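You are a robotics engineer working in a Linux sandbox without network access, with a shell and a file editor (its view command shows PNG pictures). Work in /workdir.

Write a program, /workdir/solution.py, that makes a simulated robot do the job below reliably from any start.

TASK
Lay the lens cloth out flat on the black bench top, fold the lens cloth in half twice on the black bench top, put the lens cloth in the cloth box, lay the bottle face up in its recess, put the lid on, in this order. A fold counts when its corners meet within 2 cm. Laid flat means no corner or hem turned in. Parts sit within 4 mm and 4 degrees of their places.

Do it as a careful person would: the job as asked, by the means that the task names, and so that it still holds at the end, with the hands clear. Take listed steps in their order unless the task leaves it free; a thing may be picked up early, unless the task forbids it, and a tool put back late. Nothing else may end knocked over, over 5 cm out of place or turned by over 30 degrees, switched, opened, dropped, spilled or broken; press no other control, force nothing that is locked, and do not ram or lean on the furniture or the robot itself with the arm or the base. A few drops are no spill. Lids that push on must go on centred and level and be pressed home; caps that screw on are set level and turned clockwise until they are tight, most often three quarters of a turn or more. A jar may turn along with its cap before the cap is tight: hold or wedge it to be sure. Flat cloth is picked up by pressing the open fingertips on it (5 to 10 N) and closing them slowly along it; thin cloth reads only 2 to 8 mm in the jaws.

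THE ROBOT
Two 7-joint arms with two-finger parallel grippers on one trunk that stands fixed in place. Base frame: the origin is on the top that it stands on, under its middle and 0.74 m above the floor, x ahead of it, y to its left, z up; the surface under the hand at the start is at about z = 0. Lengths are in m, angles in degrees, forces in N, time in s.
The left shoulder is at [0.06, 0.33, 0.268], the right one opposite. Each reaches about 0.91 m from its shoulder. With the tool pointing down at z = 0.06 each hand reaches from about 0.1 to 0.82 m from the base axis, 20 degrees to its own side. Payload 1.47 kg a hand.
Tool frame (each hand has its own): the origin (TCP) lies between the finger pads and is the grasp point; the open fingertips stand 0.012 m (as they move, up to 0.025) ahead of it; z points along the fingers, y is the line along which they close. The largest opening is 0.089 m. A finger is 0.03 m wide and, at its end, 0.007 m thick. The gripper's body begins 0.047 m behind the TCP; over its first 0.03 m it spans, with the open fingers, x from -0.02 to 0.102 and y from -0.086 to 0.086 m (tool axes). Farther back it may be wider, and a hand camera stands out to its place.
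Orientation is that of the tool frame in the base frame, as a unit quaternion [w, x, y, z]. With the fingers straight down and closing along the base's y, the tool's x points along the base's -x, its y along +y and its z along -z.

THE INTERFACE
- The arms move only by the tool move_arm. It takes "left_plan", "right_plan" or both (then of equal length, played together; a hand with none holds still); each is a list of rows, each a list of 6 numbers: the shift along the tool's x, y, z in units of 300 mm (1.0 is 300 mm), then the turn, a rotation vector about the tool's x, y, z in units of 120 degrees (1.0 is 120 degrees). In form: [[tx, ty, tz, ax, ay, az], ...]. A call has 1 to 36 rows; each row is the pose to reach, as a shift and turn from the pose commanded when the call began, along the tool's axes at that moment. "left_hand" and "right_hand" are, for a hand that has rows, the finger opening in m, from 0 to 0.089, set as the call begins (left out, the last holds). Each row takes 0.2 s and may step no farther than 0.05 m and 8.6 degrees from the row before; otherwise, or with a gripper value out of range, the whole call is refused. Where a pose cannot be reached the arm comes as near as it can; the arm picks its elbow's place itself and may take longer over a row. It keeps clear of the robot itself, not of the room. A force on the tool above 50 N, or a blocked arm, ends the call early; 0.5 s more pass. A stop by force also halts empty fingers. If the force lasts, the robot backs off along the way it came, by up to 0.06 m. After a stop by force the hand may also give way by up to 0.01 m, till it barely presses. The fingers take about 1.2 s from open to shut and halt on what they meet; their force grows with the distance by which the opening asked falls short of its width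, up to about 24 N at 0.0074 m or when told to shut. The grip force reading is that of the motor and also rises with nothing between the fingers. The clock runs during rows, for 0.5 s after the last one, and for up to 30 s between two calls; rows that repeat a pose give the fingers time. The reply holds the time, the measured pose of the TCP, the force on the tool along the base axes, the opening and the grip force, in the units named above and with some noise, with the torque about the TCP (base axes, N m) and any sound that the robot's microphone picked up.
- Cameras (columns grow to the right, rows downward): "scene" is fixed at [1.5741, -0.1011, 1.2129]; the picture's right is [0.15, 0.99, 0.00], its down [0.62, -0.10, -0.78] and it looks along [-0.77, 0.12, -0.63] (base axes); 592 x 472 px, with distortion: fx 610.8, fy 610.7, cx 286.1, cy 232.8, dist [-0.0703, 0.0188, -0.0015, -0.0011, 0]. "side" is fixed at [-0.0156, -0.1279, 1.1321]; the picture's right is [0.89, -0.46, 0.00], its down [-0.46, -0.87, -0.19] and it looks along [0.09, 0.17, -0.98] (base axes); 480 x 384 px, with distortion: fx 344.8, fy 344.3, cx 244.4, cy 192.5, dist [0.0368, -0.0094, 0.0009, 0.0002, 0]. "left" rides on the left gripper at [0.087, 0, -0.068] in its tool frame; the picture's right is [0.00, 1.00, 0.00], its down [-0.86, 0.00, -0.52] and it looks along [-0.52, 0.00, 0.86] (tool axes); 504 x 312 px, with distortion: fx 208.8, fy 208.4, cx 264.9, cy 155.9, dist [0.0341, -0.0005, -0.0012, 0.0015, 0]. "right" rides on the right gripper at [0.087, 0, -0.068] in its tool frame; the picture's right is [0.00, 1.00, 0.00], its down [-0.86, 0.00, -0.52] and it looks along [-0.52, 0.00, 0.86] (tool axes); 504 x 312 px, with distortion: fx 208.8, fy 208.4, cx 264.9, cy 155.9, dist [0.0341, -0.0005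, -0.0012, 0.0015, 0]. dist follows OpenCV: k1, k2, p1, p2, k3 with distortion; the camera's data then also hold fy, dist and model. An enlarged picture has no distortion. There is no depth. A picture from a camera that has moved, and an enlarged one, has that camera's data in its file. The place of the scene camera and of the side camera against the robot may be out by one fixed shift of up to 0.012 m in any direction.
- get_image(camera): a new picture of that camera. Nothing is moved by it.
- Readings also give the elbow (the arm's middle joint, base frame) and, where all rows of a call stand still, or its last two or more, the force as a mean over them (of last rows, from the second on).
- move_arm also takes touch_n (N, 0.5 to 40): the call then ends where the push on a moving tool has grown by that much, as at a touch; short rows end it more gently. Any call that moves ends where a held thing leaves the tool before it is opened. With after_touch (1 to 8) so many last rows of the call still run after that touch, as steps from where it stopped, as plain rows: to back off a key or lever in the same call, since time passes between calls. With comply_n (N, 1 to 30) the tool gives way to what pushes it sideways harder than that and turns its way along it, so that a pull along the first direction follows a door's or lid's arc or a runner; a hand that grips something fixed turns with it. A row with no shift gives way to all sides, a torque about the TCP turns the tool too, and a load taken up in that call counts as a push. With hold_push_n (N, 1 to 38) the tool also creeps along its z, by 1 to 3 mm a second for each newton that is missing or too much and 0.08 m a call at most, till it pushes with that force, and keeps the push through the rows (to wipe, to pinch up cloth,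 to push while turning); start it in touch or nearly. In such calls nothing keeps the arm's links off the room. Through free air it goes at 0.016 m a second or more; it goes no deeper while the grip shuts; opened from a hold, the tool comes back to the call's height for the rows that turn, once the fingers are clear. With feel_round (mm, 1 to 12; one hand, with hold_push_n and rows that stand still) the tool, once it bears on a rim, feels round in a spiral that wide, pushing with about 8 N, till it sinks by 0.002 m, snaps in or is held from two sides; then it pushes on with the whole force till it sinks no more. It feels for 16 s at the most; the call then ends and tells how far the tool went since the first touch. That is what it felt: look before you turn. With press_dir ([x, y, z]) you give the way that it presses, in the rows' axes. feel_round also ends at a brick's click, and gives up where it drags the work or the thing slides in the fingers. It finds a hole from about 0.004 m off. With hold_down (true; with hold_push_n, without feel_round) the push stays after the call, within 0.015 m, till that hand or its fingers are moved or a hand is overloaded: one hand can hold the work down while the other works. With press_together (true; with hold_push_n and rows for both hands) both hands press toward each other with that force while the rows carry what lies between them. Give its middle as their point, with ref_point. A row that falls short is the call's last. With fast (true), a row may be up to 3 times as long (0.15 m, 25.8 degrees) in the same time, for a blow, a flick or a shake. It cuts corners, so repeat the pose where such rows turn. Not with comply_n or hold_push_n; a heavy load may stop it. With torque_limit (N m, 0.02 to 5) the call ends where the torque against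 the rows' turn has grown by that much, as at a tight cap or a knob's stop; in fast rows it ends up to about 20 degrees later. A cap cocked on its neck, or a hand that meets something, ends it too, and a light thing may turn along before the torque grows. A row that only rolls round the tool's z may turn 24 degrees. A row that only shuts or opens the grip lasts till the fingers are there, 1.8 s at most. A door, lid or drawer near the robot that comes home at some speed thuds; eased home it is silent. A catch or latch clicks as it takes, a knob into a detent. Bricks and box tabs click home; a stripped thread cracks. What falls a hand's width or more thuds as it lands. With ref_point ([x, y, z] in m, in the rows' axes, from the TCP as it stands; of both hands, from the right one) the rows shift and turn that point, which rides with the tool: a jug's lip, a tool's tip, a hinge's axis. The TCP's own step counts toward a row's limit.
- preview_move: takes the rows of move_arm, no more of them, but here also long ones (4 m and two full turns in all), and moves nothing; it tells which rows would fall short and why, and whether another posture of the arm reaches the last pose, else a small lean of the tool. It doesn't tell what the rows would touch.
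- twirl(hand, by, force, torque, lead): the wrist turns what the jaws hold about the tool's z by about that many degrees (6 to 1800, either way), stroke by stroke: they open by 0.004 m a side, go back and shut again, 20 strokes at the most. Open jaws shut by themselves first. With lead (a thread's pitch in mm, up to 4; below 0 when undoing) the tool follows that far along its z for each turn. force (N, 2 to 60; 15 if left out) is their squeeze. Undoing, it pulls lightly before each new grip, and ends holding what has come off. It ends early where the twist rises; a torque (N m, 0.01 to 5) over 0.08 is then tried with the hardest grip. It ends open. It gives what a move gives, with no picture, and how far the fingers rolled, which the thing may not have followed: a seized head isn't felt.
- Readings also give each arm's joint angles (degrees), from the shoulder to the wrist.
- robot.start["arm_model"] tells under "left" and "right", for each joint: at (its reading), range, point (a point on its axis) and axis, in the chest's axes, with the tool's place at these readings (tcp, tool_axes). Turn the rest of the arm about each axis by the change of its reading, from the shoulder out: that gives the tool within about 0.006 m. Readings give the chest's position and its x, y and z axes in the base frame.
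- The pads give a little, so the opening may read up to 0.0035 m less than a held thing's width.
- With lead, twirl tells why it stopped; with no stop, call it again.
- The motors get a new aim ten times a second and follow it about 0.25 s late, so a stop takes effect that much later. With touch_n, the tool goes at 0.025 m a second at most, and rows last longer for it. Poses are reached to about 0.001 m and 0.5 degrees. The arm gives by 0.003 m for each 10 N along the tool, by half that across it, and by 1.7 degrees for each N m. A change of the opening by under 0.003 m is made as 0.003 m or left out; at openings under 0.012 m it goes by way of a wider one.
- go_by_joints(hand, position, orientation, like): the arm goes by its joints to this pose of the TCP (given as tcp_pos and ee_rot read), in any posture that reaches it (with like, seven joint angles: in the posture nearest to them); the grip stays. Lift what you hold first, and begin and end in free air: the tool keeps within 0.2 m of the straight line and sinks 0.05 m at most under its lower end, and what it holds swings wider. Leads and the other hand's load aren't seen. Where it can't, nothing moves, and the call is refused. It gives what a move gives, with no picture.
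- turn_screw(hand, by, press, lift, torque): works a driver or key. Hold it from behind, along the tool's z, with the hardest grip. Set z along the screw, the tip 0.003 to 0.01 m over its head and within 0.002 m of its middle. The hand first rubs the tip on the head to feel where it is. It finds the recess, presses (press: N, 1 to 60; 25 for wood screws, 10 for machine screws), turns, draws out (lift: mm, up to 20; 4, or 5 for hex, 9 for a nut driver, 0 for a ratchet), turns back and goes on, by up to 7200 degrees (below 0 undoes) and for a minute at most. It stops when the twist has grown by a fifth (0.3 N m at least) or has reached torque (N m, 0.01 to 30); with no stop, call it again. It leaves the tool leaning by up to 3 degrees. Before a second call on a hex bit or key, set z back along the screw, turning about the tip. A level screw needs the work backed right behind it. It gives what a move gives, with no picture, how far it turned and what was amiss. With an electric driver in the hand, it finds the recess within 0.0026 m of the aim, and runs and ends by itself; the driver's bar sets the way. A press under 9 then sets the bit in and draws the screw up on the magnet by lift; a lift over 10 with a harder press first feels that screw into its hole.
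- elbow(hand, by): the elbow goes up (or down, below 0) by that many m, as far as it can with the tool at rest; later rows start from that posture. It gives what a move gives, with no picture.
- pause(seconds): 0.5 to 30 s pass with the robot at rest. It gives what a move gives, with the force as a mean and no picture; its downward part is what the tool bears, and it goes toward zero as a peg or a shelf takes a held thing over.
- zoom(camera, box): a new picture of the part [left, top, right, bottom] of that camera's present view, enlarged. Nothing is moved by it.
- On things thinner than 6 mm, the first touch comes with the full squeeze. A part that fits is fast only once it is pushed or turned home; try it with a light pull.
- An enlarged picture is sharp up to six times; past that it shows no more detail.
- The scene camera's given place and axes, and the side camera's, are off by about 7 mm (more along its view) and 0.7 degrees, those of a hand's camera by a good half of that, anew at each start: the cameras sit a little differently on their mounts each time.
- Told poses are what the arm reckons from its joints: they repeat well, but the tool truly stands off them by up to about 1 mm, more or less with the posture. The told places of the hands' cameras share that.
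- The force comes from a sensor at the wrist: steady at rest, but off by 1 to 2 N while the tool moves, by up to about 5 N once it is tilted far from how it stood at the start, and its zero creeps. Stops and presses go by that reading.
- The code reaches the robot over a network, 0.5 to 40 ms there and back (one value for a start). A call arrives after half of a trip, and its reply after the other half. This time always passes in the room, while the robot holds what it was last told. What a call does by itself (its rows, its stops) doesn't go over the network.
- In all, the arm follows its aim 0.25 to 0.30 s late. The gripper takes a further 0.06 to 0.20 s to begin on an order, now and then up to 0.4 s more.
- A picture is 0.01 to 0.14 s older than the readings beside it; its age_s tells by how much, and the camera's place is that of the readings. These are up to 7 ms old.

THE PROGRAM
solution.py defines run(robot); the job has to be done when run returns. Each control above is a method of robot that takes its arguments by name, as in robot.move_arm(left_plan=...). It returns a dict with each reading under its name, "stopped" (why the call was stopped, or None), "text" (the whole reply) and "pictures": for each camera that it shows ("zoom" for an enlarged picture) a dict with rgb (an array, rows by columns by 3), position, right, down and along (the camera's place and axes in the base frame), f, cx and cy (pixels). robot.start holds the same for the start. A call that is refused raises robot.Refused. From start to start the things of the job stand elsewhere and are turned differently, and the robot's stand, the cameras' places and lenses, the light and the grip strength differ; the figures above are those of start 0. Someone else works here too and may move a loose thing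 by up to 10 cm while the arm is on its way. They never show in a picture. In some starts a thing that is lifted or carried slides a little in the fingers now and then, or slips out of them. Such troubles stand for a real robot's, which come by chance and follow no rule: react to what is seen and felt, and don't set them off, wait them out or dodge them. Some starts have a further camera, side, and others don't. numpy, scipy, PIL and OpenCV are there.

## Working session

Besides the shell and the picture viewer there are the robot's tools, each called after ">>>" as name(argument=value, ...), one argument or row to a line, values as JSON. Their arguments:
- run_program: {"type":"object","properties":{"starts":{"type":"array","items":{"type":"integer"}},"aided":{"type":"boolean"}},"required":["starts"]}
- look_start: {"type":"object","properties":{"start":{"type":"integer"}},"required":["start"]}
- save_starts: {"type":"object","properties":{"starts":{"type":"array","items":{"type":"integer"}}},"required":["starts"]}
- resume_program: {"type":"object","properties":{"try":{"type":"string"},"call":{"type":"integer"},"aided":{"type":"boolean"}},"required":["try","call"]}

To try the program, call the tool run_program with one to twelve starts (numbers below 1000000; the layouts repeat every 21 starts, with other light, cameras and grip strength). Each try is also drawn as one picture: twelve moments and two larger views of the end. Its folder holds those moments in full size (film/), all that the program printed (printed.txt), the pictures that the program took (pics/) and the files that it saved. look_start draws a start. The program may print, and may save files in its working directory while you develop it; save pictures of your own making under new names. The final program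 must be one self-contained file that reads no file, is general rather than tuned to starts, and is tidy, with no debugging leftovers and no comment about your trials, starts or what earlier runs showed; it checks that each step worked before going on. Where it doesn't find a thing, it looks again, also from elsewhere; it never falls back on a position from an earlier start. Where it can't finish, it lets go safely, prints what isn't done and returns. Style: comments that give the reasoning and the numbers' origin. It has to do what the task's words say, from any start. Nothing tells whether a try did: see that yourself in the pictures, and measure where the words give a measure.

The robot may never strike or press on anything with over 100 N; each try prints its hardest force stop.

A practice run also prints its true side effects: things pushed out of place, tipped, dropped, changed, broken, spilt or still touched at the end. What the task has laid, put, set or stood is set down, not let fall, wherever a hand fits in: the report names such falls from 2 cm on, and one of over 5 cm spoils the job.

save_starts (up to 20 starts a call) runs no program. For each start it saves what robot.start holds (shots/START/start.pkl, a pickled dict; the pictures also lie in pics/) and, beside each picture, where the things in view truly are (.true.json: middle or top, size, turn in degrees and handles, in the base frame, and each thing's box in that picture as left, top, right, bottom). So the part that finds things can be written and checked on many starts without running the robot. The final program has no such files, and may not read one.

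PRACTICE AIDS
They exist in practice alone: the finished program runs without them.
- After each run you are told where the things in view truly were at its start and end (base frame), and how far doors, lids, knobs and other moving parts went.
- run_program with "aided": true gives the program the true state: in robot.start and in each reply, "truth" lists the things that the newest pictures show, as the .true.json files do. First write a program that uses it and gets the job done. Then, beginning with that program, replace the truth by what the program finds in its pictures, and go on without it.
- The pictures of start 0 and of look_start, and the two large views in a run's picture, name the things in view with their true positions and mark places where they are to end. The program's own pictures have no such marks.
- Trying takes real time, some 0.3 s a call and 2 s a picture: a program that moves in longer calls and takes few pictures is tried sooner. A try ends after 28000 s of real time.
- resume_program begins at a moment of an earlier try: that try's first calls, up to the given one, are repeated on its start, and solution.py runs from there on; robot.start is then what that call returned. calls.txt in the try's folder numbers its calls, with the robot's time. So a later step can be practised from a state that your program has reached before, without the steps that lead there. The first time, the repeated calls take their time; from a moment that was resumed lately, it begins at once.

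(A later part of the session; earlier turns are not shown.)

```bash
cd /workdir && ls && cat src/10_geometry.py src/20_arm.py
```

```text
dev
pics
runs
shots
solution.py
src
start0
tmp
import cv2
import numpy as np
from scipy.optimize import least_squares
from scipy.spatial.transform import Rotation as Rot

HANDS = ("left", "right")
SIDE = {"left": 1, "right": -1}


class Trouble(Exception):
    """A step did not go as meant; the caller looks again and starts it anew."""


# ----------------------------------------------------------------- geometry
def unit(v):
    v = np.asarray(v, float)
    return v / max(np.linalg.norm(v), 1e-12)


def dist(a, b):
    return float(np.linalg.norm(np.subtract(a, b)))


def towards(deg):
    return np.array([np.cos(np.radians(deg)), np.sin(np.radians(deg))])


def bearing(v):
    return float(np.degrees(np.arctan2(v[1], v[0])))


def wrap(deg, period=360):
    return (deg + period / 2) % period - period / 2


def left_of(v):
    return np.array([-v[1], v[0]])


def other(hand):
    return "left" if hand == "right" else "right"


def pose(xy, z, yaw=0.0, lean=(0.0, 0.0)):
    """A hand pose [x, y, z, yaw, lean x, lean y]. The fingers point down, the camera
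    (tool +x) stands out towards yaw, and the wrist leans by |lean| degrees along lean.
    Unlike quaternions these numbers can be blended without crossing the wrist's stop."""
    return np.array([xy[0], xy[1], z, yaw, lean[0], lean[1]], float)


def rotation(q):
    return (Rot.from_rotvec([-q[5], q[4], 0], degrees=True)
            * Rot.from_euler("xz", [180, q[3]], degrees=True))


def pose_of(position, rot):
    up = -rot.apply([0, 0, 1])
    lean = unit(up[:2]) * np.degrees(np.arctan2(np.hypot(up[0], up[1]), up[2]))
    upright = Rot.from_rotvec([lean[1], -lean[0], 0], degrees=True) * rot
    return np.r_[position, bearing(upright.apply([1, 0, 0])), lean]


def raised(q, z):
    return np.r_[q[:2], z, q[3:]]


# --------------------------------------------------------------------- arms
# The wall stands right behind the bench. An upper arm that leans back meets it when
# its top end comes to x = -0.13 or so.
WALL_X = -0.11
ARM_GAP = 0.012
# The hand as balls (x, y, z, radius in the tool frame): fingers, linkage, body, wrist, camera.
HAND_BALLS = np.array([[0, 0, 0, .03], [0, .04, -.055, .035], [0, -.04, -.055, .035],
                       [0, 0, -.10, .058], [0, 0, -.17, .048], [0, 0, -.247, .052],
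                       [.087, 0, -.068, .028]])


class Arm:
    """One arm's kinematics. The controller keeps the arms neither off the wall nor safely
    off each other, so every move is played through on this model first."""

    def __init__(self, hand, model, chest):
        self.hand = hand
        self.at = np.array(model["at"])
        self.limits = np.array(model["range"])
        self.points = np.array(model["point"]) + chest
        self.axes = np.array([unit(a) for a in model["axis"]])
        self.tcp = np.array(model["tcp"]) + chest
        self.tool = np.array(model["tool_axes"]).T
        self.shoulder = self.points[0]
        self.upper = dist(self.points[3], self.points[1])
        self.fore = dist(self.points[4], self.points[3])
        self.hand_length = dist(self.tcp, self.points[6])
        self.wrist_offset = dist(self.points[6], self.points[5])
        # the elbow joint sits beside the upper arm's axis, by this angle
        self.elbow_skew = np.degrees(np.arctan2(dist(self.points[3], self.points[2]),
                                                dist(self.points[2], self.points[1])))

    def forward(self, joints):
        turns = Rot.from_rotvec(self.axes * np.radians(joints - self.at)[:, None]).as_matrix()
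        rot, shift, points, axes = np.eye(3), np.zeros(3), [], []
        for point, axis, turn in zip(self.points, self.axes, turns):
            points.append(rot @ point + shift)
            axes.append(rot @ axis)
            shift = shift + rot @ (point - turn @ point)
            rot = rot @ turn
        return rot @ self.tcp + shift, rot @ self.tool, np.array(points), np.array(axes)

    def follow(self, joints, q):
        """The joints after a short step to q: the controller takes the least joint motion."""
        goal = rotation(q).as_matrix()
        for _ in range(3):
            tcp, rot, points, axes = self.forward(joints)
            miss = np.r_[q[:3] - tcp, Rot.from_matrix(goal @ rot.T).as_rotvec()]
            jac = np.vstack([np.cross(axes, tcp - points).T, axes.T])
            joints = joints + np.degrees(jac.T @ np.linalg.solve(jac @ jac.T + 1e-5 * np.eye(6), miss))
        return joints

    def balls(self, joints):
        tcp, rot, points, _ = self.forward(joints)
        top, elbow, wrist = points[2], points[3], points[4]
        arm = ([np.r_[self.shoulder - [0, 0, z], .07] for z in (0, .08, .16, .24)]
               + [np.r_[self.shoulder + (top - self.shoulder) * t, .06] for t in (.3, .6, .9)]
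               + [np.r_[elbow + (wrist - elbow) * t, .06] for t in (0, .25, .5, .75, 1)])
        return np.vstack([arm, np.c_[tcp + HAND_BALLS[:, :3] @ rot.T, HAND_BALLS[:, 3]]])

    def heading(self, xy):
        return bearing(np.asarray(xy)[:2] - self.shoulder[:2])

    def radius(self, xy):
        return dist(np.asarray(xy)[:2], self.shoulder[:2])

    def yaw_near(self, xy, yaw, period=360):
        """The wrist is at mid-range with the camera pointing away from the shoulder."""
        return self.heading(xy) + wrap(yaw - self.heading(xy), period)

    def strain(self, q, leans):
        """How far the arm is from an easy posture at q with each of these leans (0: easy):
        it must be neither stretched, nor folded shut, nor lean back towards the wall."""
        up = Rot.from_rotvec(np.c_[-leans[:, 1], leans[:, 0], 0 * leans[:, 0]], degrees=True).apply([0, 0, 1])
        flange = q[:3] + self.hand_length * up - self.shoulder
        out = np.r_[towards(self.heading(q)), 0]
        across = out - (up @ out)[:, None] * up
        wrist = flange - self.wrist_offset * across / np.linalg.norm(across, axis=1)[:, None]
        span = np.linalg.norm(wrist, axis=1)
        opening = np.arccos(np.clip((self.upper ** 2 + span ** 2 - self.fore ** 2) / (2 * self.upper * span), -1, 1))
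        back = np.degrees(np.arctan2(wrist[:, 2], np.hypot(wrist[:, 0], wrist[:, 1])) + opening) - 90 + self.elbow_skew
        return (np.maximum(span - (self.upper + self.fore - 0.022), 0) + np.maximum(0.155 - span, 0)
                + np.maximum(back - 32, 0) * 0.005)

    def eased(self, q):
        """q with the least further lean, to or from the shoulder, that makes it an easy pose."""
        extra = np.array(sorted(np.arange(-50, 50.5, 0.5), key=abs))
        leans = q[4:] + extra[:, None] * towards(self.heading(q))
        return np.r_[q[:4], leans[np.argmin(self.strain(q, leans))]]

    def reaches(self, xy, z=0.03):
        """Whether the hand can work upright there."""
        return self.strain(pose(xy, z), np.zeros((1, 2)))[0] < 0.012


class Arms:
    """Checked motion of both arms."""

    def __init__(self, robot):
        self.robot = robot
        self.now = robot.start
        chest = np.array(robot.start["chest position"])
        self.arm = {h: Arm(h, robot.start["arm_model"][h], chest) for h in HANDS}

    def frame(self, hand):
        w, x, y, z = self.now[hand + "_ee_rot"]
        return np.array(self.now[hand + "_tcp_pos"]), Rot.from_quat([x, y, z, w])

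    def at(self, hand):
        q = pose_of(*self.frame(hand))
        q[3] = self.arm[hand].yaw_near(q, q[3])
        return q

    def joints(self, hand):
        return np.array(self.now[hand + "_joint angles"], float)

    def opening(self, hand):
        return self.now[hand + "_gripper_width"]

    def force(self, hand):
        return np.array(self.now[hand + "_force"])

    def _rows(self, ways, step, turn, exact):
        """Poses, one per row, along the straight ways of one or both hands, in step."""
        fine = {h: [self.at(h)] for h in ways}
        for leg in zip(*ways.values()):
            goals = {h: np.r_[q[:3], self.arm[h].yaw_near(q, q[3]), q[4:]] for h, q in zip(ways, leg)}
            starts = {h: fine[h][-1] for h in ways}
            count = max(max(dist(goals[h][:3], starts[h][:3]) / step, dist(goals[h][3:], starts[h][3:]) / turn)
                        for h in ways)
            count = max(1, int(np.ceil(count)))
            for h in ways:
                fine[h] += [starts[h] + (goals[h] - starts[h]) * (i + 1) / count for i in range(count)]
        if exact:
            return {h: fine[h][1:] for h in ways}
        fine = {h: fine[h][:1] + [self.arm[h].eased(q) for q in fine[h][1:]] for h in ways}
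        rows = {h: [] for h in ways}
        for i in range(1, len(next(iter(fine.values())))):
            parts = max(1, int(np.ceil(max(dist(fine[h][i][3:], fine[h][i - 1][3:]) for h in ways) / turn - 1e-6)))
            for h in ways:
                rows[h] += [fine[h][i - 1] + (fine[h][i] - fine[h][i - 1]) * (k + 1) / parts for k in range(parts)]
        return rows

    def _objection(self, rows):
        """Why these rows must not be played, or None."""
        joints = {h: self.joints(h) for h in HANDS}

        def gap():
            a, b = (self.arm[h].balls(joints[h]) for h in HANDS)
            return (np.linalg.norm(a[:, None, :3] - b[None, :, :3], axis=2) - a[:, None, 3] - b[None, :, 3]).min()

        def back(h):
            return self.arm[h].forward(joints[h])[2][2, 0]

        # a move out of a tight place is fine as long as it makes nothing worse
        least_gap = min(ARM_GAP, gap() - 0.002)
        least_x = {h: min(WALL_X, back(h) - 0.003) for h in rows}
        for row in zip(*rows.values()):
            for h, q in zip(rows, row):
                arm = self.arm[h]
                joints[h] = arm.follow(joints[h], q)
                if (joints[h] < arm.limits[:, 0] - 3).any() or (joints[h] > arm.limits[:, 1] + 3).any():
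                    return f"the {h} arm cannot reach that way"
                if back(h) < least_x[h]:
                    return f"the {h} arm would meet the wall"
            if gap() < least_gap:
                return "the arms would meet"
        return None

    def move(self, ways, grip=None, step=0.045, fast=False, exact=False, rest=0, **options):
        """Moves the hands through their waypoints ({hand: pose or list of poses}).
        exact: no lean is added. rest: so many further rows stand still at the end.
        Returns whether a touch that was asked for ended the move."""
        ways = {h: np.atleast_2d(way) for h, way in ways.items()}
        # a row may step 0.05 m and 8.6 degrees, a fast row three times that
        step, turn = (0.10, 20) if fast else (step, 7.5)
        rows = self._rows(ways, step, turn, exact)
        if self._objection(rows):
            for h in HANDS:  # the elbows drift sideways over many moves; upright they have most room
                self.now = self.robot.elbow(hand=h, by=0.1)
            rows = self._rows(ways, step, turn, exact)
            why = self._objection(rows)
            if why:
                raise Trouble(why)
        rows = {h: r + r[-1:] * rest for h, r in rows.items()}
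        if fast:
            options["fast"] = True
        if grip is not None:
            options.update({h + "_hand": grip for h in ways})
        for first in range(0, len(next(iter(rows.values()))), 36):
            plans = {}
            for h in rows:
                origin, rot = self.frame(h)
                plans[h + "_plan"] = [[*(rot.inv().apply(q[:3] - origin) / 0.3),
                                       *((rot.inv() * rotation(q)).as_rotvec(degrees=True) / 120)]
                                      for q in rows[h][first:first + 36]]
            self.now = self.robot.move_arm(**plans, **options)
            stopped = self.now["stopped"]
            if stopped and "as much as was asked" in stopped:
                return True
            if stopped:
                raise Trouble(stopped)
        if "out of reach" in self.now["text"]:
            for h in rows:
                if dist(self.at(h)[:3], rows[h][-1][:3]) > 0.008:
                    raise Trouble(f"the {h} hand fell short of its goal")
        return False

    def grip(self, hands, opening, **options):
        self.move({h: self.at(h) for h in hands}, grip=opening, exact=True, **options)

    def rise(self, hands, z, **options):
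        self.move({h: raised(self.at(h), max(z, self.at(h)[2])) for h in hands}, **options)

    def unwind(self, hand, q):
        """Goes to q by the joints, into the plain posture: elbow up, wrist at mid-range."""
        x, y, z, w = rotation(q).as_quat()
        like = [-SIDE[hand] * self.arm[hand].heading(q), -10, 0, 115, 0, 70, 0]
        self.now = self.robot.go_by_joints(hand=hand, position=list(q[:3]), orientation=[w, x, y, z], like=like)
```

```bash
cd /workdir && cat dev/devlog.py dev/vis0.py dev/exp.py dev/mont.py
```

```text
# ---- development only
import time, pickle, builtins
np.set_printoptions(precision=3, suppress=True, linewidth=200)
_log=open('log.txt','w',buffering=1)
def log(*a): builtins.print(*a,file=_log)
class Spy:
    def __init__(s,robot):
        s._r=robot; s.start=dict(robot.start); s.Refused=robot.Refused; s.t0=time.time(); s.n=0; s.truth={}; s.k=0; s.t=0
        if 'arm_model' not in s.start:
            s.start['arm_model']=ARM_MODEL
        s._truth(s.start)
    def _truth(s,r):
        for t in r.get('truth') or []:
            if 'centre' in t: s.truth[t['name']]=t
    def __getattr__(s,name):
        def call(**kw):
            r=getattr(s._r,name)(**kw); s.n+=1; s._truth(r); s.t=r.get('time',s.t)
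            hs=[h for h in HANDS if h+'_plan' in kw or kw.get('hand')==h]
            log('[#%d %.0fs real %.0f] %s'%(s.n,s.t,time.time()-s.t0,name),{k:(len(v) if k.endswith('plan') else v) for k,v in kw.items() if k not in('position','orientation','like','hand')})
            if name!='preview_move':
              for h in hs:
                w,x,y,z=r[h+'_ee_rot']
                log('    ',h,pose_of(r[h+'_tcp_pos'],Rot.from_quat([x,y,z,w])),'F',r[h+'_force'],'w',r[h+'_gripper_width'],r[h+'_grip_force'],'j',[int(x) for x in r[h+'_joint angles']])
            extra=[l for l in r['text'].split('\n') if not l.startswith(('time:','left_','right_','chest','left joints allow','right joints allow','stops so far','hardest press'))]
            if extra and hs: log('   !!',extra)
            return r
        return call
    def cloth(s):
        t=s.truth.get('lens cloth')
        if t: log('   cloth',t['own_corners'],t['lies_open'],'top',t['top_z'])
        return t
    def keep(s,name,pic,marks=(),z=0.):
        t=s.cloth(); im=pic['rgb'].copy()
        if t:
            for i,u in enumerate(project(pic,t['own_corners'])):
                if np.abs(u).max()<3000:
                    cv2.putText(im,str(i),(int(u[0])+3,int(u[1])),0,0.6,(255,0,0),2); cv2.circle(im,(int(u[0]),int(u[1])),2,(255,0,0),-1)
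        for m in marks:
            u=project(pic,[m[0],m[1],z]); cv2.circle(im,(int(u[0]),int(u[1])),5,(0,0,255),2)
        s.k+=1; log('   keep s%02d_%s'%(s.k,name))
        cv2.imwrite('s%02d_%s.png'%(s.k,name),im[:,:,::-1])
        pickle.dump((pic,dict(s.truth)),open('s%02d_%s.pkl'%(s.k,name),'wb'))
ARM_MODEL= {'left': {'at': [69.17, -42.2, -40.83, 129.87, -26.18, 85.11, -141.07], 'range': [[-175.0, 175.0], [-116.0, 118.0], [-175.0, 175.0], [-3.0, 181.0], [-175.0, 175.0], [-95.0, 178.0], [-175.0, 175.0]], 'point': [[0.06, 0.33, 0.0], [0.06, 0.33, 0.0], [-0.01, 0.514, 0.2171], [0.0326, 0.4987, 0.2438], [0.3241, 0.3071, 0.284], [0.3241, 0.3071, 0.284], [0.3833, 0.2593, 0.1871]], 'axis': [[0.0, 0.0, -1.0], [0.9347, 0.3555, 0.0], [0.2388, -0.6278, -0.7408], [0.535, 0.7217, -0.4392], [-0.7751, 0.6262, 0.0848], [0.6285, 0.7778, 0.0004], [-0.0006, -0.0001, 1.0]], 'slides': [False, False, False, False, False, False, False], 'tcp': [0.3833, 0.2593, 0.0373], 'tool_axes': [[-1.0, 0.0002, -0.0006], [0.0002, 1.0, 0.0001], [0.0006, 0.0001, -1.0]]}, 'right': {'at': [50.14, -17.7, -12.27, 114.66, -3.75, 82.61, -141.08], 'range': [[-175.0, 175.0], [-116.0, 118.0], [-175.0, 175.0], [-3.0, 181.0], [-175.0, 175.0], [-95.0, 178.0], [-175.0, 175.0]], 'point': [[0.06, -0.33, 0.0], [0.06, -0.33, 0.0], [0.0029, -0.3984, 0.2792], [0.0428, -0.368, 0.2948], [0.318, -0.1524, 0.3278], [0.318, -0.1524, 0.3278], [0.3772, -0.1046, 0.2308]], 'axis': [[0.0, 0.0, 1.0], [-0.7676, 0.641, 0.0], [-0.1948, -0.2333, 0.9527], [-0.6202, 0.7817, 0.0646], [0.7718, 0.6229, -0.1276], [-0.6281, 0.7781, -0.0003], [0.001, 0.0004, -1.0]], 'slides': [False, False, False, False, False, False, False], 'tcp': [0.3774, -0.1045, 0.081], 'tool_axes': [[-1.0, 0.0002, -0.001], [0.0002, 1.0, 0.0004], [0.001, 0.0004, -1.0]]}}
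def project(pic,X):
    d=(np.asarray(X,float)-pic['position'])@np.array([pic['right'],pic['down'],pic['along']]).T
    z=np.maximum(d[...,2],1e-6); x=d[...,0]/z; y=d[...,1]/z
    if 'dist' in pic:
        k1,k2,p1,p2,k3=pic['dist']; r2=np.minimum(x*x+y*y,4); g=1+r2*(k1+r2*(k2+r2*k3))
        x,y=x*g+2*p1*x*y+p2*(r2+2*x*x), y*g+p1*(r2+2*y*y)+2*p2*x*y
    return np.stack([pic['cx']+pic['f']*x,pic['cy']+pic.get('fy',pic['f'])*y],-1)
def rays(pic,uv):
    uv=np.asarray(uv,float).reshape(-1,2)
    if 'dist' in pic:
        K=np.array([[pic['f'],0,pic['cx']],[0,pic['fy'],pic['cy']],[0,0,1.]])
        n=cv2.undistortPoints(uv[:,None],K,np.array(pic['dist'],float))[:,0]
    else: n=(uv-[pic['cx'],pic['cy']])/pic['f']
    return np.c_[n,np.ones(len(n))]@np.array([pic['right'],pic['down'],pic['along']])
def onplane(pic,uv,z):
    d=rays(pic,uv); return (pic['position']+d*((z-pic['position'][2])/d[:,2])[:,None])[:,:2]
def yellow(rgb):
    f=cv2.GaussianBlur(rgb,(0,0),0.8).astype(np.float32); r,g,b_=f[...,0],f[...,1],f[...,2]
    return ((np.minimum(r,g)-b_>0.3*np.maximum(r,g)+6)&(g>0.68*r)&(g<1.25*r)).astype(np.uint8)
def outline(pic,z=0.002):
    m=yellow(pic['rgb']); cs,_=cv2.findContours(m,cv2.RETR_EXTERNAL,cv2.CHAIN_APPROX_NONE)
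    c=max(cs,key=cv2.contourArea)[:,0]; o=onplane(pic,c,z)
    o=np.vstack([o,o[:1]]); s=np.r_[0,np.cumsum(np.linalg.norm(np.diff(o,axis=0),axis=1))]
    t=np.arange(0,s[-1],0.001); o=np.c_[np.interp(t,s,o[:,0]),np.interp(t,s,o[:,1])]
    if cv2.contourArea(o.astype(np.float32),True)<0: o=o[::-1]
    return o
def corner_at(o,i,k=25):
    a=o[(i-k)%len(o)]-o[i]; c=o[(i+k)%len(o)]-o[i]
    return unit(unit(a)+unit(c)), np.degrees(np.arccos(np.clip(unit(a)@unit(c),-1,1)))

def look(A,cam,Pt,rad):
    r=A.robot
    if not hasattr(A,'cams'): A.cams={}
    if cam not in A.cams: A.cams[cam]=r.start['pictures'].get(cam) or r.get_image(camera=cam)['pictures'][cam]
    pic=A.cams[cam]
    if cam in HANDS:
        p,R=A.frame(cam); c=p+R.apply([0.087,0,-0.068]); ax=R.apply([[0,1,0],[-.857,0,-.516],[-.516,0,.857]])
    else: c=pic['position']; ax=np.array([pic['right'],pic['down'],pic['along']])
    d=ax@(np.array(Pt)-c); u=pic['cx']+pic['f']*d[0]/d[2]; v=pic['cy']+pic['f']*d[1]/d[2]; q=pic['f']*rad/d[2]
    H,W=pic['rgb'].shape[:2]
    return r.zoom(camera=cam,box=[int(x) for x in [max(0,u-q),max(0,v-q),min(W,u+q),min(H,v+q)]])['pictures']['zoom']
def viewpose(A,h,c,H=0.40,yaw=0.):
    # camera axis a little beyond c; lean as far forward as the arm's ease allows
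    for lean in range(-19,20,2):
        q=pose((0,0),0,yaw,lean*towards(yaw))
        off=H*np.tan(np.radians(lean+19))
        q[:3]=np.r_[np.array(c[:2])+off*towards(yaw),H]-rotation(q).apply([0.087,0,-0.068])
        if A.arm[h].strain(q,q[None,4:])[0]==0: break
    return q
def top(A,h,c,H=0.40,also={},box=[70,0,460,210]):
    A.move({h:viewpose(A,h,c,H),**also},fast=True)
    return A.robot.zoom(camera=h,box=box)['pictures']['zoom']
def park(h): return pose((0.40,0.42*SIDE[h]),0.28,0)
def pinch(A,h,xy,close_dir,w=0.036,push=7):
    yaw=A.arm[h].yaw_near(xy,close_dir+90,180)
    A.move({h:pose(xy,0.10,yaw)},grip=w,fast=True)
    A.move({h:pose(xy,0.0255,yaw)},exact=True)
    A.grip([h],w,rest=2,hold_push_n=push)
    A.grip([h],0.0,hold_push_n=push)
    return A.opening(h)
def release(A,*hs):
    A.grip(hs,0.04); A.rise(hs,0.13,fast=True)
def both(x,z,s,yc,yaw=45): return dict(left=pose((x,yc+s),z,yaw),right=pose((x,yc-s),z,-yaw))
def seq(*ds): return {h:[d[h] for d in ds] for h in HANDS}
def run(robot):
    r=Spy(robot); A=Arms(r)
    t=r.cloth(); m=np.array(t['centre'][:2]); yb=r.truth['cloth box']['centre'][1]-0.35
    A.unwind('right',pose((0.40,-0.25),0.3,15))
    A.unwind('left',park('left'))
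    y0=min(yb+0.05,0.0); yc=min(0,yb)
    pic=top(A,'right',m,0.32); o=outline(pic); c=o.mean(0)
    sc=[np.linalg.norm(o[i]-c)-0.001*corner_at(o,i,15)[1]-(0 if A.arm['right'].reaches(o[i]) and A.arm['left'].radius(o[i])>0.23 and o[i,0]>0.15 else 1) for i in range(len(o))]
    i=int(np.argmax(sc)); u,a=corner_at(o,i); T=o[i]; r.keep('init',pic,[T])
    h='right'; g='left'
    for it in range(3):
        pinch(A,h,T+0.018*u,bearing(u))
        A.move({h:[raised(A.at(h),0.1),pose((0.35,yc+0.22),0.46,0),pose((0.35,yc-0.12),0.10,0),pose((0.35,yc-0.2),0.05,0)]})
        pic=top(A,g,(0.35,yc+0.13),0.38); o=outline(pic); P=A.at(h)[:2]
        d=np.linalg.norm(o-P,axis=1); i=int(np.argmax(d)); T=o[i]; u,a=corner_at(o,i)
        print('kite',it,'len %.3f angle %.0f'%(d[i],a))
        if d[i]>0.365: break
        r.keep('kite',pic,[T])
        A.move({g:park(g)},fast=True); release(A,h)
    else: return
    best=None
    for sgn in (1,-1):
        j=(i+sgn*95)%len(o); off=abs(left_of(unit(T-P))@(o[j]-P))
        if best is None or off>best[0]: best=(off,j)
    j=best[1]; Pp=o[j]; n=left_of(unit(o[(j+10)%len(o)]-o[j-10]))
    r.keep('kite',pic,[T,Pp])
    pinch(A,g,Pp+0.016*n,bearing(n))
    s=(dist(Pp,P)-0.01)/2
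    ys=min(y0,yb+0.21-s)
    A.move(seq({k:raised(A.at(k),0.1) for k in HANDS},both(0.46,0.32,s,ys)))
    r.keep('span',look(A,'scene',(0.46,ys,0.2),0.28))
    A.move(seq(both(0.46,0.27,s,ys),both(0.28,0.09,s,ys),both(0.24,0.05,s,ys)))
    P=A.at(h)[:2]
    release(A,g)
    pic=top(A,g,(0.36,ys+0.03),0.38); o=outline(pic)
    i=int(np.argmax(o[:,0])); T=o[i]; u,a=corner_at(o,i)
    print('tri len %.3f angle %.0f'%(dist(T,P),a)); r.keep('tri',pic,[T])
    pinch(A,g,T+0.018*u,bearing(u))
    s=0.132
    A.move(seq({k:raised(A.at(k),0.1) for k in HANDS},both(0.46,0.36,s,y0,60)))
    r.keep('span2',look(A,'scene',(0.46,ys,0.2),0.28))
    A.move(seq(both(0.50,0.32,s,y0,60),both(0.25,0.07,s,y0,60),both(0.21,0.035,s,y0,60)))
    release(A,'left','right')
    pic=top(A,'right',(0.35,y0),0.42,dict(left=park('left'))); r.keep('flat',pic)
    print(r.cloth()['lies_open'])
import sys,cv2,numpy as np,os
def mont(files,out,cols=3,W=600):
    ims=[]
    for f in files:
        im=cv2.imread(f); im=cv2.resize(im,(W,int(im.shape[0]*W/im.shape[1])),interpolation=cv2.INTER_CUBIC if W>im.shape[1] else cv2.INTER_AREA)
        cv2.putText(im,os.path.basename(f)[:-4],(4,14),0,0.5,(0,0,255),1)
        ims.append(im)
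    rows=[]
    for k in range(0,len(ims),cols):
        r=ims[k:k+cols]; H=max(i.shape[0] for i in r)
        r=[np.pad(i,((0,H-i.shape[0]),(0,0),(0,0))) for i in r]
        while len(r)<cols: r.append(r[0]*0)
        rows.append(np.hstack(r))
    cv2.imwrite(out,np.vstack(rows))
if __name__=='__main__':
    mont(sys.argv[4:],sys.argv[1],int(sys.argv[2]),int(sys.argv[3]))
```

View /workdir/start0/pics/000_scene.png

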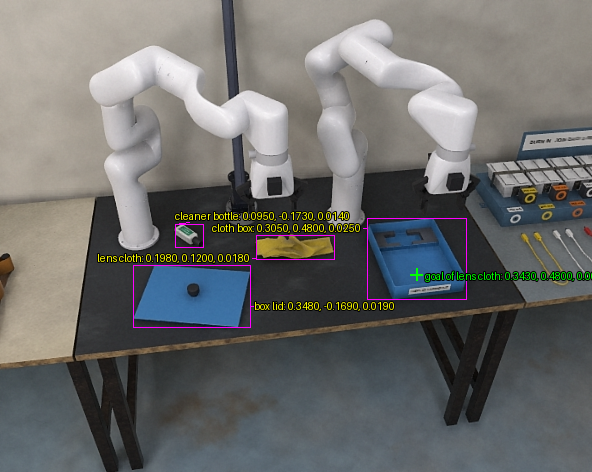

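```bash
cd /workdir && ls runs | tail -30; tail -20 runs/009_start19/log.txt; ls runs/008_start*/; cat shots/0/pics/000_scene.true.json | head -100
```

```text
003_start0
004_start0
005_start19
006_start0
006_start19
006_start3
007_start1
007_start14
007_start19
007_start2
007_start5
007_start8
008_start1
008_start14
008_start19
008_start2
008_start20
008_start3
008_start5
008_start7
009_start1
009_start14
009_start19
009_start2
009_start20
009_start5
     left [ 0.4   0.42  0.28  0.   -0.   -0.  ] F [0.5, 0.1, 0.7] w 0.0889 0.0 j [-12, -24, -1, 132, 0, 72, -14]
[#3 8s real 8] move_arm {'right_plan': 4, 'fast': True}
     right [  0.25    0.031   0.228   0.    -18.887  -0.23 ] F [0.0, -0.1, 0.4] w 0.0889 0.0 j [18, -25, 47, 137, 2, 51, 63]
[#4 8s real 8] zoom {'camera': 'right', 'box': [70, 0, 460, 210]}
   cloth [[0.355, -0.031, 0.001], [0.276, 0.034, 0.003], [0.219, 0.134, 0.001], [0.371, 0.099, 0.001]] 0.22 top 0.057
   keep s01_init
[#5 10s real 10] move_arm {'right_plan': 4, 'fast': True, 'right_hand': 0.036}
     right [ 0.22   0.129  0.1   64.169  0.097  0.061] F [-0.1, -0.2, 0.2] w 0.0357 0.0 j [22, 20, 50, 122, -21, 46, 22]
[#6 11s real 12] move_arm {'right_plan': 2}
     right [ 0.22   0.129  0.028 64.582 -0.194 -0.122] F [-0.3, -0.4, 3.9] w 0.0357 0.2 j [29, 29, 41, 123, -32, 37, 29]
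[#7 12s real 15] move_arm {'right_plan': 3, 'hold_push_n': 7, 'right_hand': 0.036}
     right [ 0.22   0.129  0.028 64.521 -0.484 -0.306] F [0.1, -0.8, 6.8] w 0.036 0.6 j [29, 29, 41, 123, -32, 37, 29]
[#8 14s real 21] move_arm {'right_plan': 1, 'hold_push_n': 7, 'right_hand': 0.0}
     right [ 0.221  0.129  0.028 64.424 -0.205 -0.535] F [1.4, -0.5, 6.4] w 0.0021 28.3 j [29, 29, 41, 123, -32, 37, 29]
[#9 14s real 24] elbow {'by': 0.1}
     left [ 0.4    0.42   0.28   0.     0.115 -0.   ] F [0.3, -0.2, 0.3] w 0.0889 0.2 j [-12, -24, -1, 132, 0, 72, -14]
   !! ['left hand out of reach, approached as far as the arm can: row 1']
[#10 16s real 28] elbow {'by': 0.1}
     right [ 0.221  0.129  0.029 64.266 -0.194 -0.122] F [0.0, -0.2, 5.6] w 0.0021 28.1 j [57, 22, 13, 125, -9, 33, 13]
   !! ['right hand out of reach, approached as far as the arm can: row 1']
runs/008_start1/:
calls.txt
film
film.png
log.txt
pics
printed.txt
s01_init.pkl
s01_init.png
s02_kite.pkl
s02_kite.png
s03_kite.pkl
s03_kite.png
s04_kite.pkl
s04_kite.png
s05_span.pkl
s05_span.png
s06_tri.pkl
s06_tri.png
s07_span2.pkl
s07_span2.png
s08_flat.pkl
s08_flat.png
solution.py

runs/008_start14/:
calls.txt
film
film.png
log.txt
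pics
printed.txt
s01_init.pkl
s01_init.png
s02_kite.pkl
s02_kite.png
s03_kite.pkl
s03_kite.png
s04_kite.pkl
s04_kite.png
s05_span.pkl
s05_span.png
s06_tri.pkl
s06_tri.png
s07_span2.pkl
s07_span2.png
s08_flat.pkl
s08_flat.png
solution.py

runs/008_start19/:
calls.txt
film
film.png
log.txt
pics
printed.txt
s01_init.pkl
s01_init.png
s02_kite.pkl
s02_kite.png
s03_kite.pkl
s03_kite.png
s04_kite.pkl
s04_kite.png
s05_span.pkl
s05_span.png
s06_tri.pkl
s06_tri.png
s07_span2.pkl
s07_span2.png
s08_flat.pkl
s08_flat.png
solution.py

runs/008_start2/:
calls.txt
film
film.png
log.txt
pics
printed.txt
s01_init.pkl
s01_init.png
s02_kite.pkl
s02_kite.png
s03_kite.pkl
s03_kite.png
s04_kite.pkl
s04_kite.png
s05_span.pkl
s05_span.png
s06_tri.pkl
s06_tri.png
s07_span2.pkl
s07_span2.png
s08_flat.pkl
s08_flat.png
solution.py

runs/008_start20/:
calls.txt
film
film.png
log.txt
pics
printed.txt
s01_init.pkl
s01_init.png
s02_kite.pkl
s02_kite.png
solution.py

runs/008_start3/:
calls.txt
film
film.png
log.txt
pics
printed.txt
s01_init.pkl
s01_init.png
s02_kite.pkl
s02_kite.png
s03_kite.pkl
s03_kite.png
s04_kite.pkl
s04_kite.png
solution.py

runs/008_start5/:
calls.txt
film
film.png
log.txt
pics
printed.txt
s01_init.pkl
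s01_init.png
s02_kite.pkl
s02_kite.png
s03_span.pkl
s03_span.png
s04_tri.pkl
s04_tri.png
s05_span2.pkl
s05_span2.png
s06_flat.pkl
s06_flat.png
solution.py

runs/008_start7/:
calls.txt
film
film.png
log.txt
pics
printed.txt
s01_init.pkl
s01_init.png
s02_kite.pkl
s02_kite.png
s03_kite.pkl
s03_kite.png
s04_kite.pkl
s04_kite.png
solution.py
{"time_s": 0.0, "things": [{"name": "lens cloth", "centre": [0.198, 0.12, 0.018], "corners": [[0.149, 0.259, 0.001], [0.153, 0.047, 0.005], [0.222, 0.034, 0.022], [0.225, 0.254, 0.005]], "top_z": 0.051, "own_corners": [[0.213, 0.042, 0.001], [0.172, 0.126, 0.001], [0.149, 0.259, 0.001], [0.158, 0.145, 0.028]], "lies_open": 0.19, "box": [256, 235, 334, 259]}, {"name": "black bench top", "top": [0.165, 0.13, 0.0], "size": [1.21, 0.69], "yaw": 90.0}, {"name": "cloth box", "top": [0.343, 0.48, 0.004], "size": [0.2, 0.196], "yaw": 90.0}, {"name": "cleaner bottle", "centre": [0.095, -0.173, 0.014], "size": [0.108, 0.034, 0.028], "yaw": 38.0, "tilt": 0, "foot_top_z": [0.0, 0.028], "box": [175, 224, 203, 247]}, {"name": "box lid", "centre": [0.348, -0.169, 0.019], "size": [0.214, 0.284, 0.038], "yaw": 165.0, "tilt": 0, "foot_top_z": [0.0, 0.038], "box": [133, 265, 250, 327]}, {"name": "cloth box", "centre": [0.305, 0.48, 0.025], "size": [0.21, 0.28, 0.05], "yaw": 90.0, "tilt": 0, "foot_top_z": [0.0, 0.05], "box": [367, 218, 466, 299]}]}
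```

```bash
cd /workdir && python3 dev/mont.py tmp/m.png 4 480 runs/008_start1/s0*.png runs/008_start5/s0*.png && cat runs/008_start*/printed.txt | head -60
```

```text
kite 0 len 0.265 angle 132
kite 1 len 0.312 angle 67
kite 2 len 0.364 angle 157
tri len 0.182 angle 164
0.27
kite 0 len 0.280 angle 116
kite 1 len 0.345 angle 107
kite 2 len 0.438 angle 103
tri len 0.272 angle 175
0.31
kite 0 len 0.272 angle 98
kite 1 len 0.342 angle 105
kite 2 len 0.434 angle 110
tri len 0.429 angle 143
0.34
kite 0 len 0.317 angle 113
kite 1 len 0.301 angle 118
kite 2 len 0.362 angle 93
tri len 0.182 angle 82
0.28
kite 0 len 0.302 angle 145
Traceback (most recent call last):
  File "solution.py", line 173, in run
    pic=top(b,g,(0.35,ye-sg*0.32),0.4); o=outline(pic); A=b.pose(h)[:2]
                                          ~~~~~~~^^^^^
  File "solution.py", line 119, in outline
    c=max(cs,key=cv2.contourArea)[:,0]; o=onplane(pic,c,z)
      ~~~^^^^^^^^^^^^^^^^^^^^^^^^
ValueError: max() iterable argument is empty
kite 0 len 0.334 angle 110
kite 1 len 0.305 angle 101
kite 2 len 0.359 angle 114
kite 0 len 0.468 angle 31
tri len 0.351 angle 29
0.24
kite 0 len 0.351 angle 111
kite 1 len 0.319 angle 97
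kite 2 len 0.358 angle 123
```

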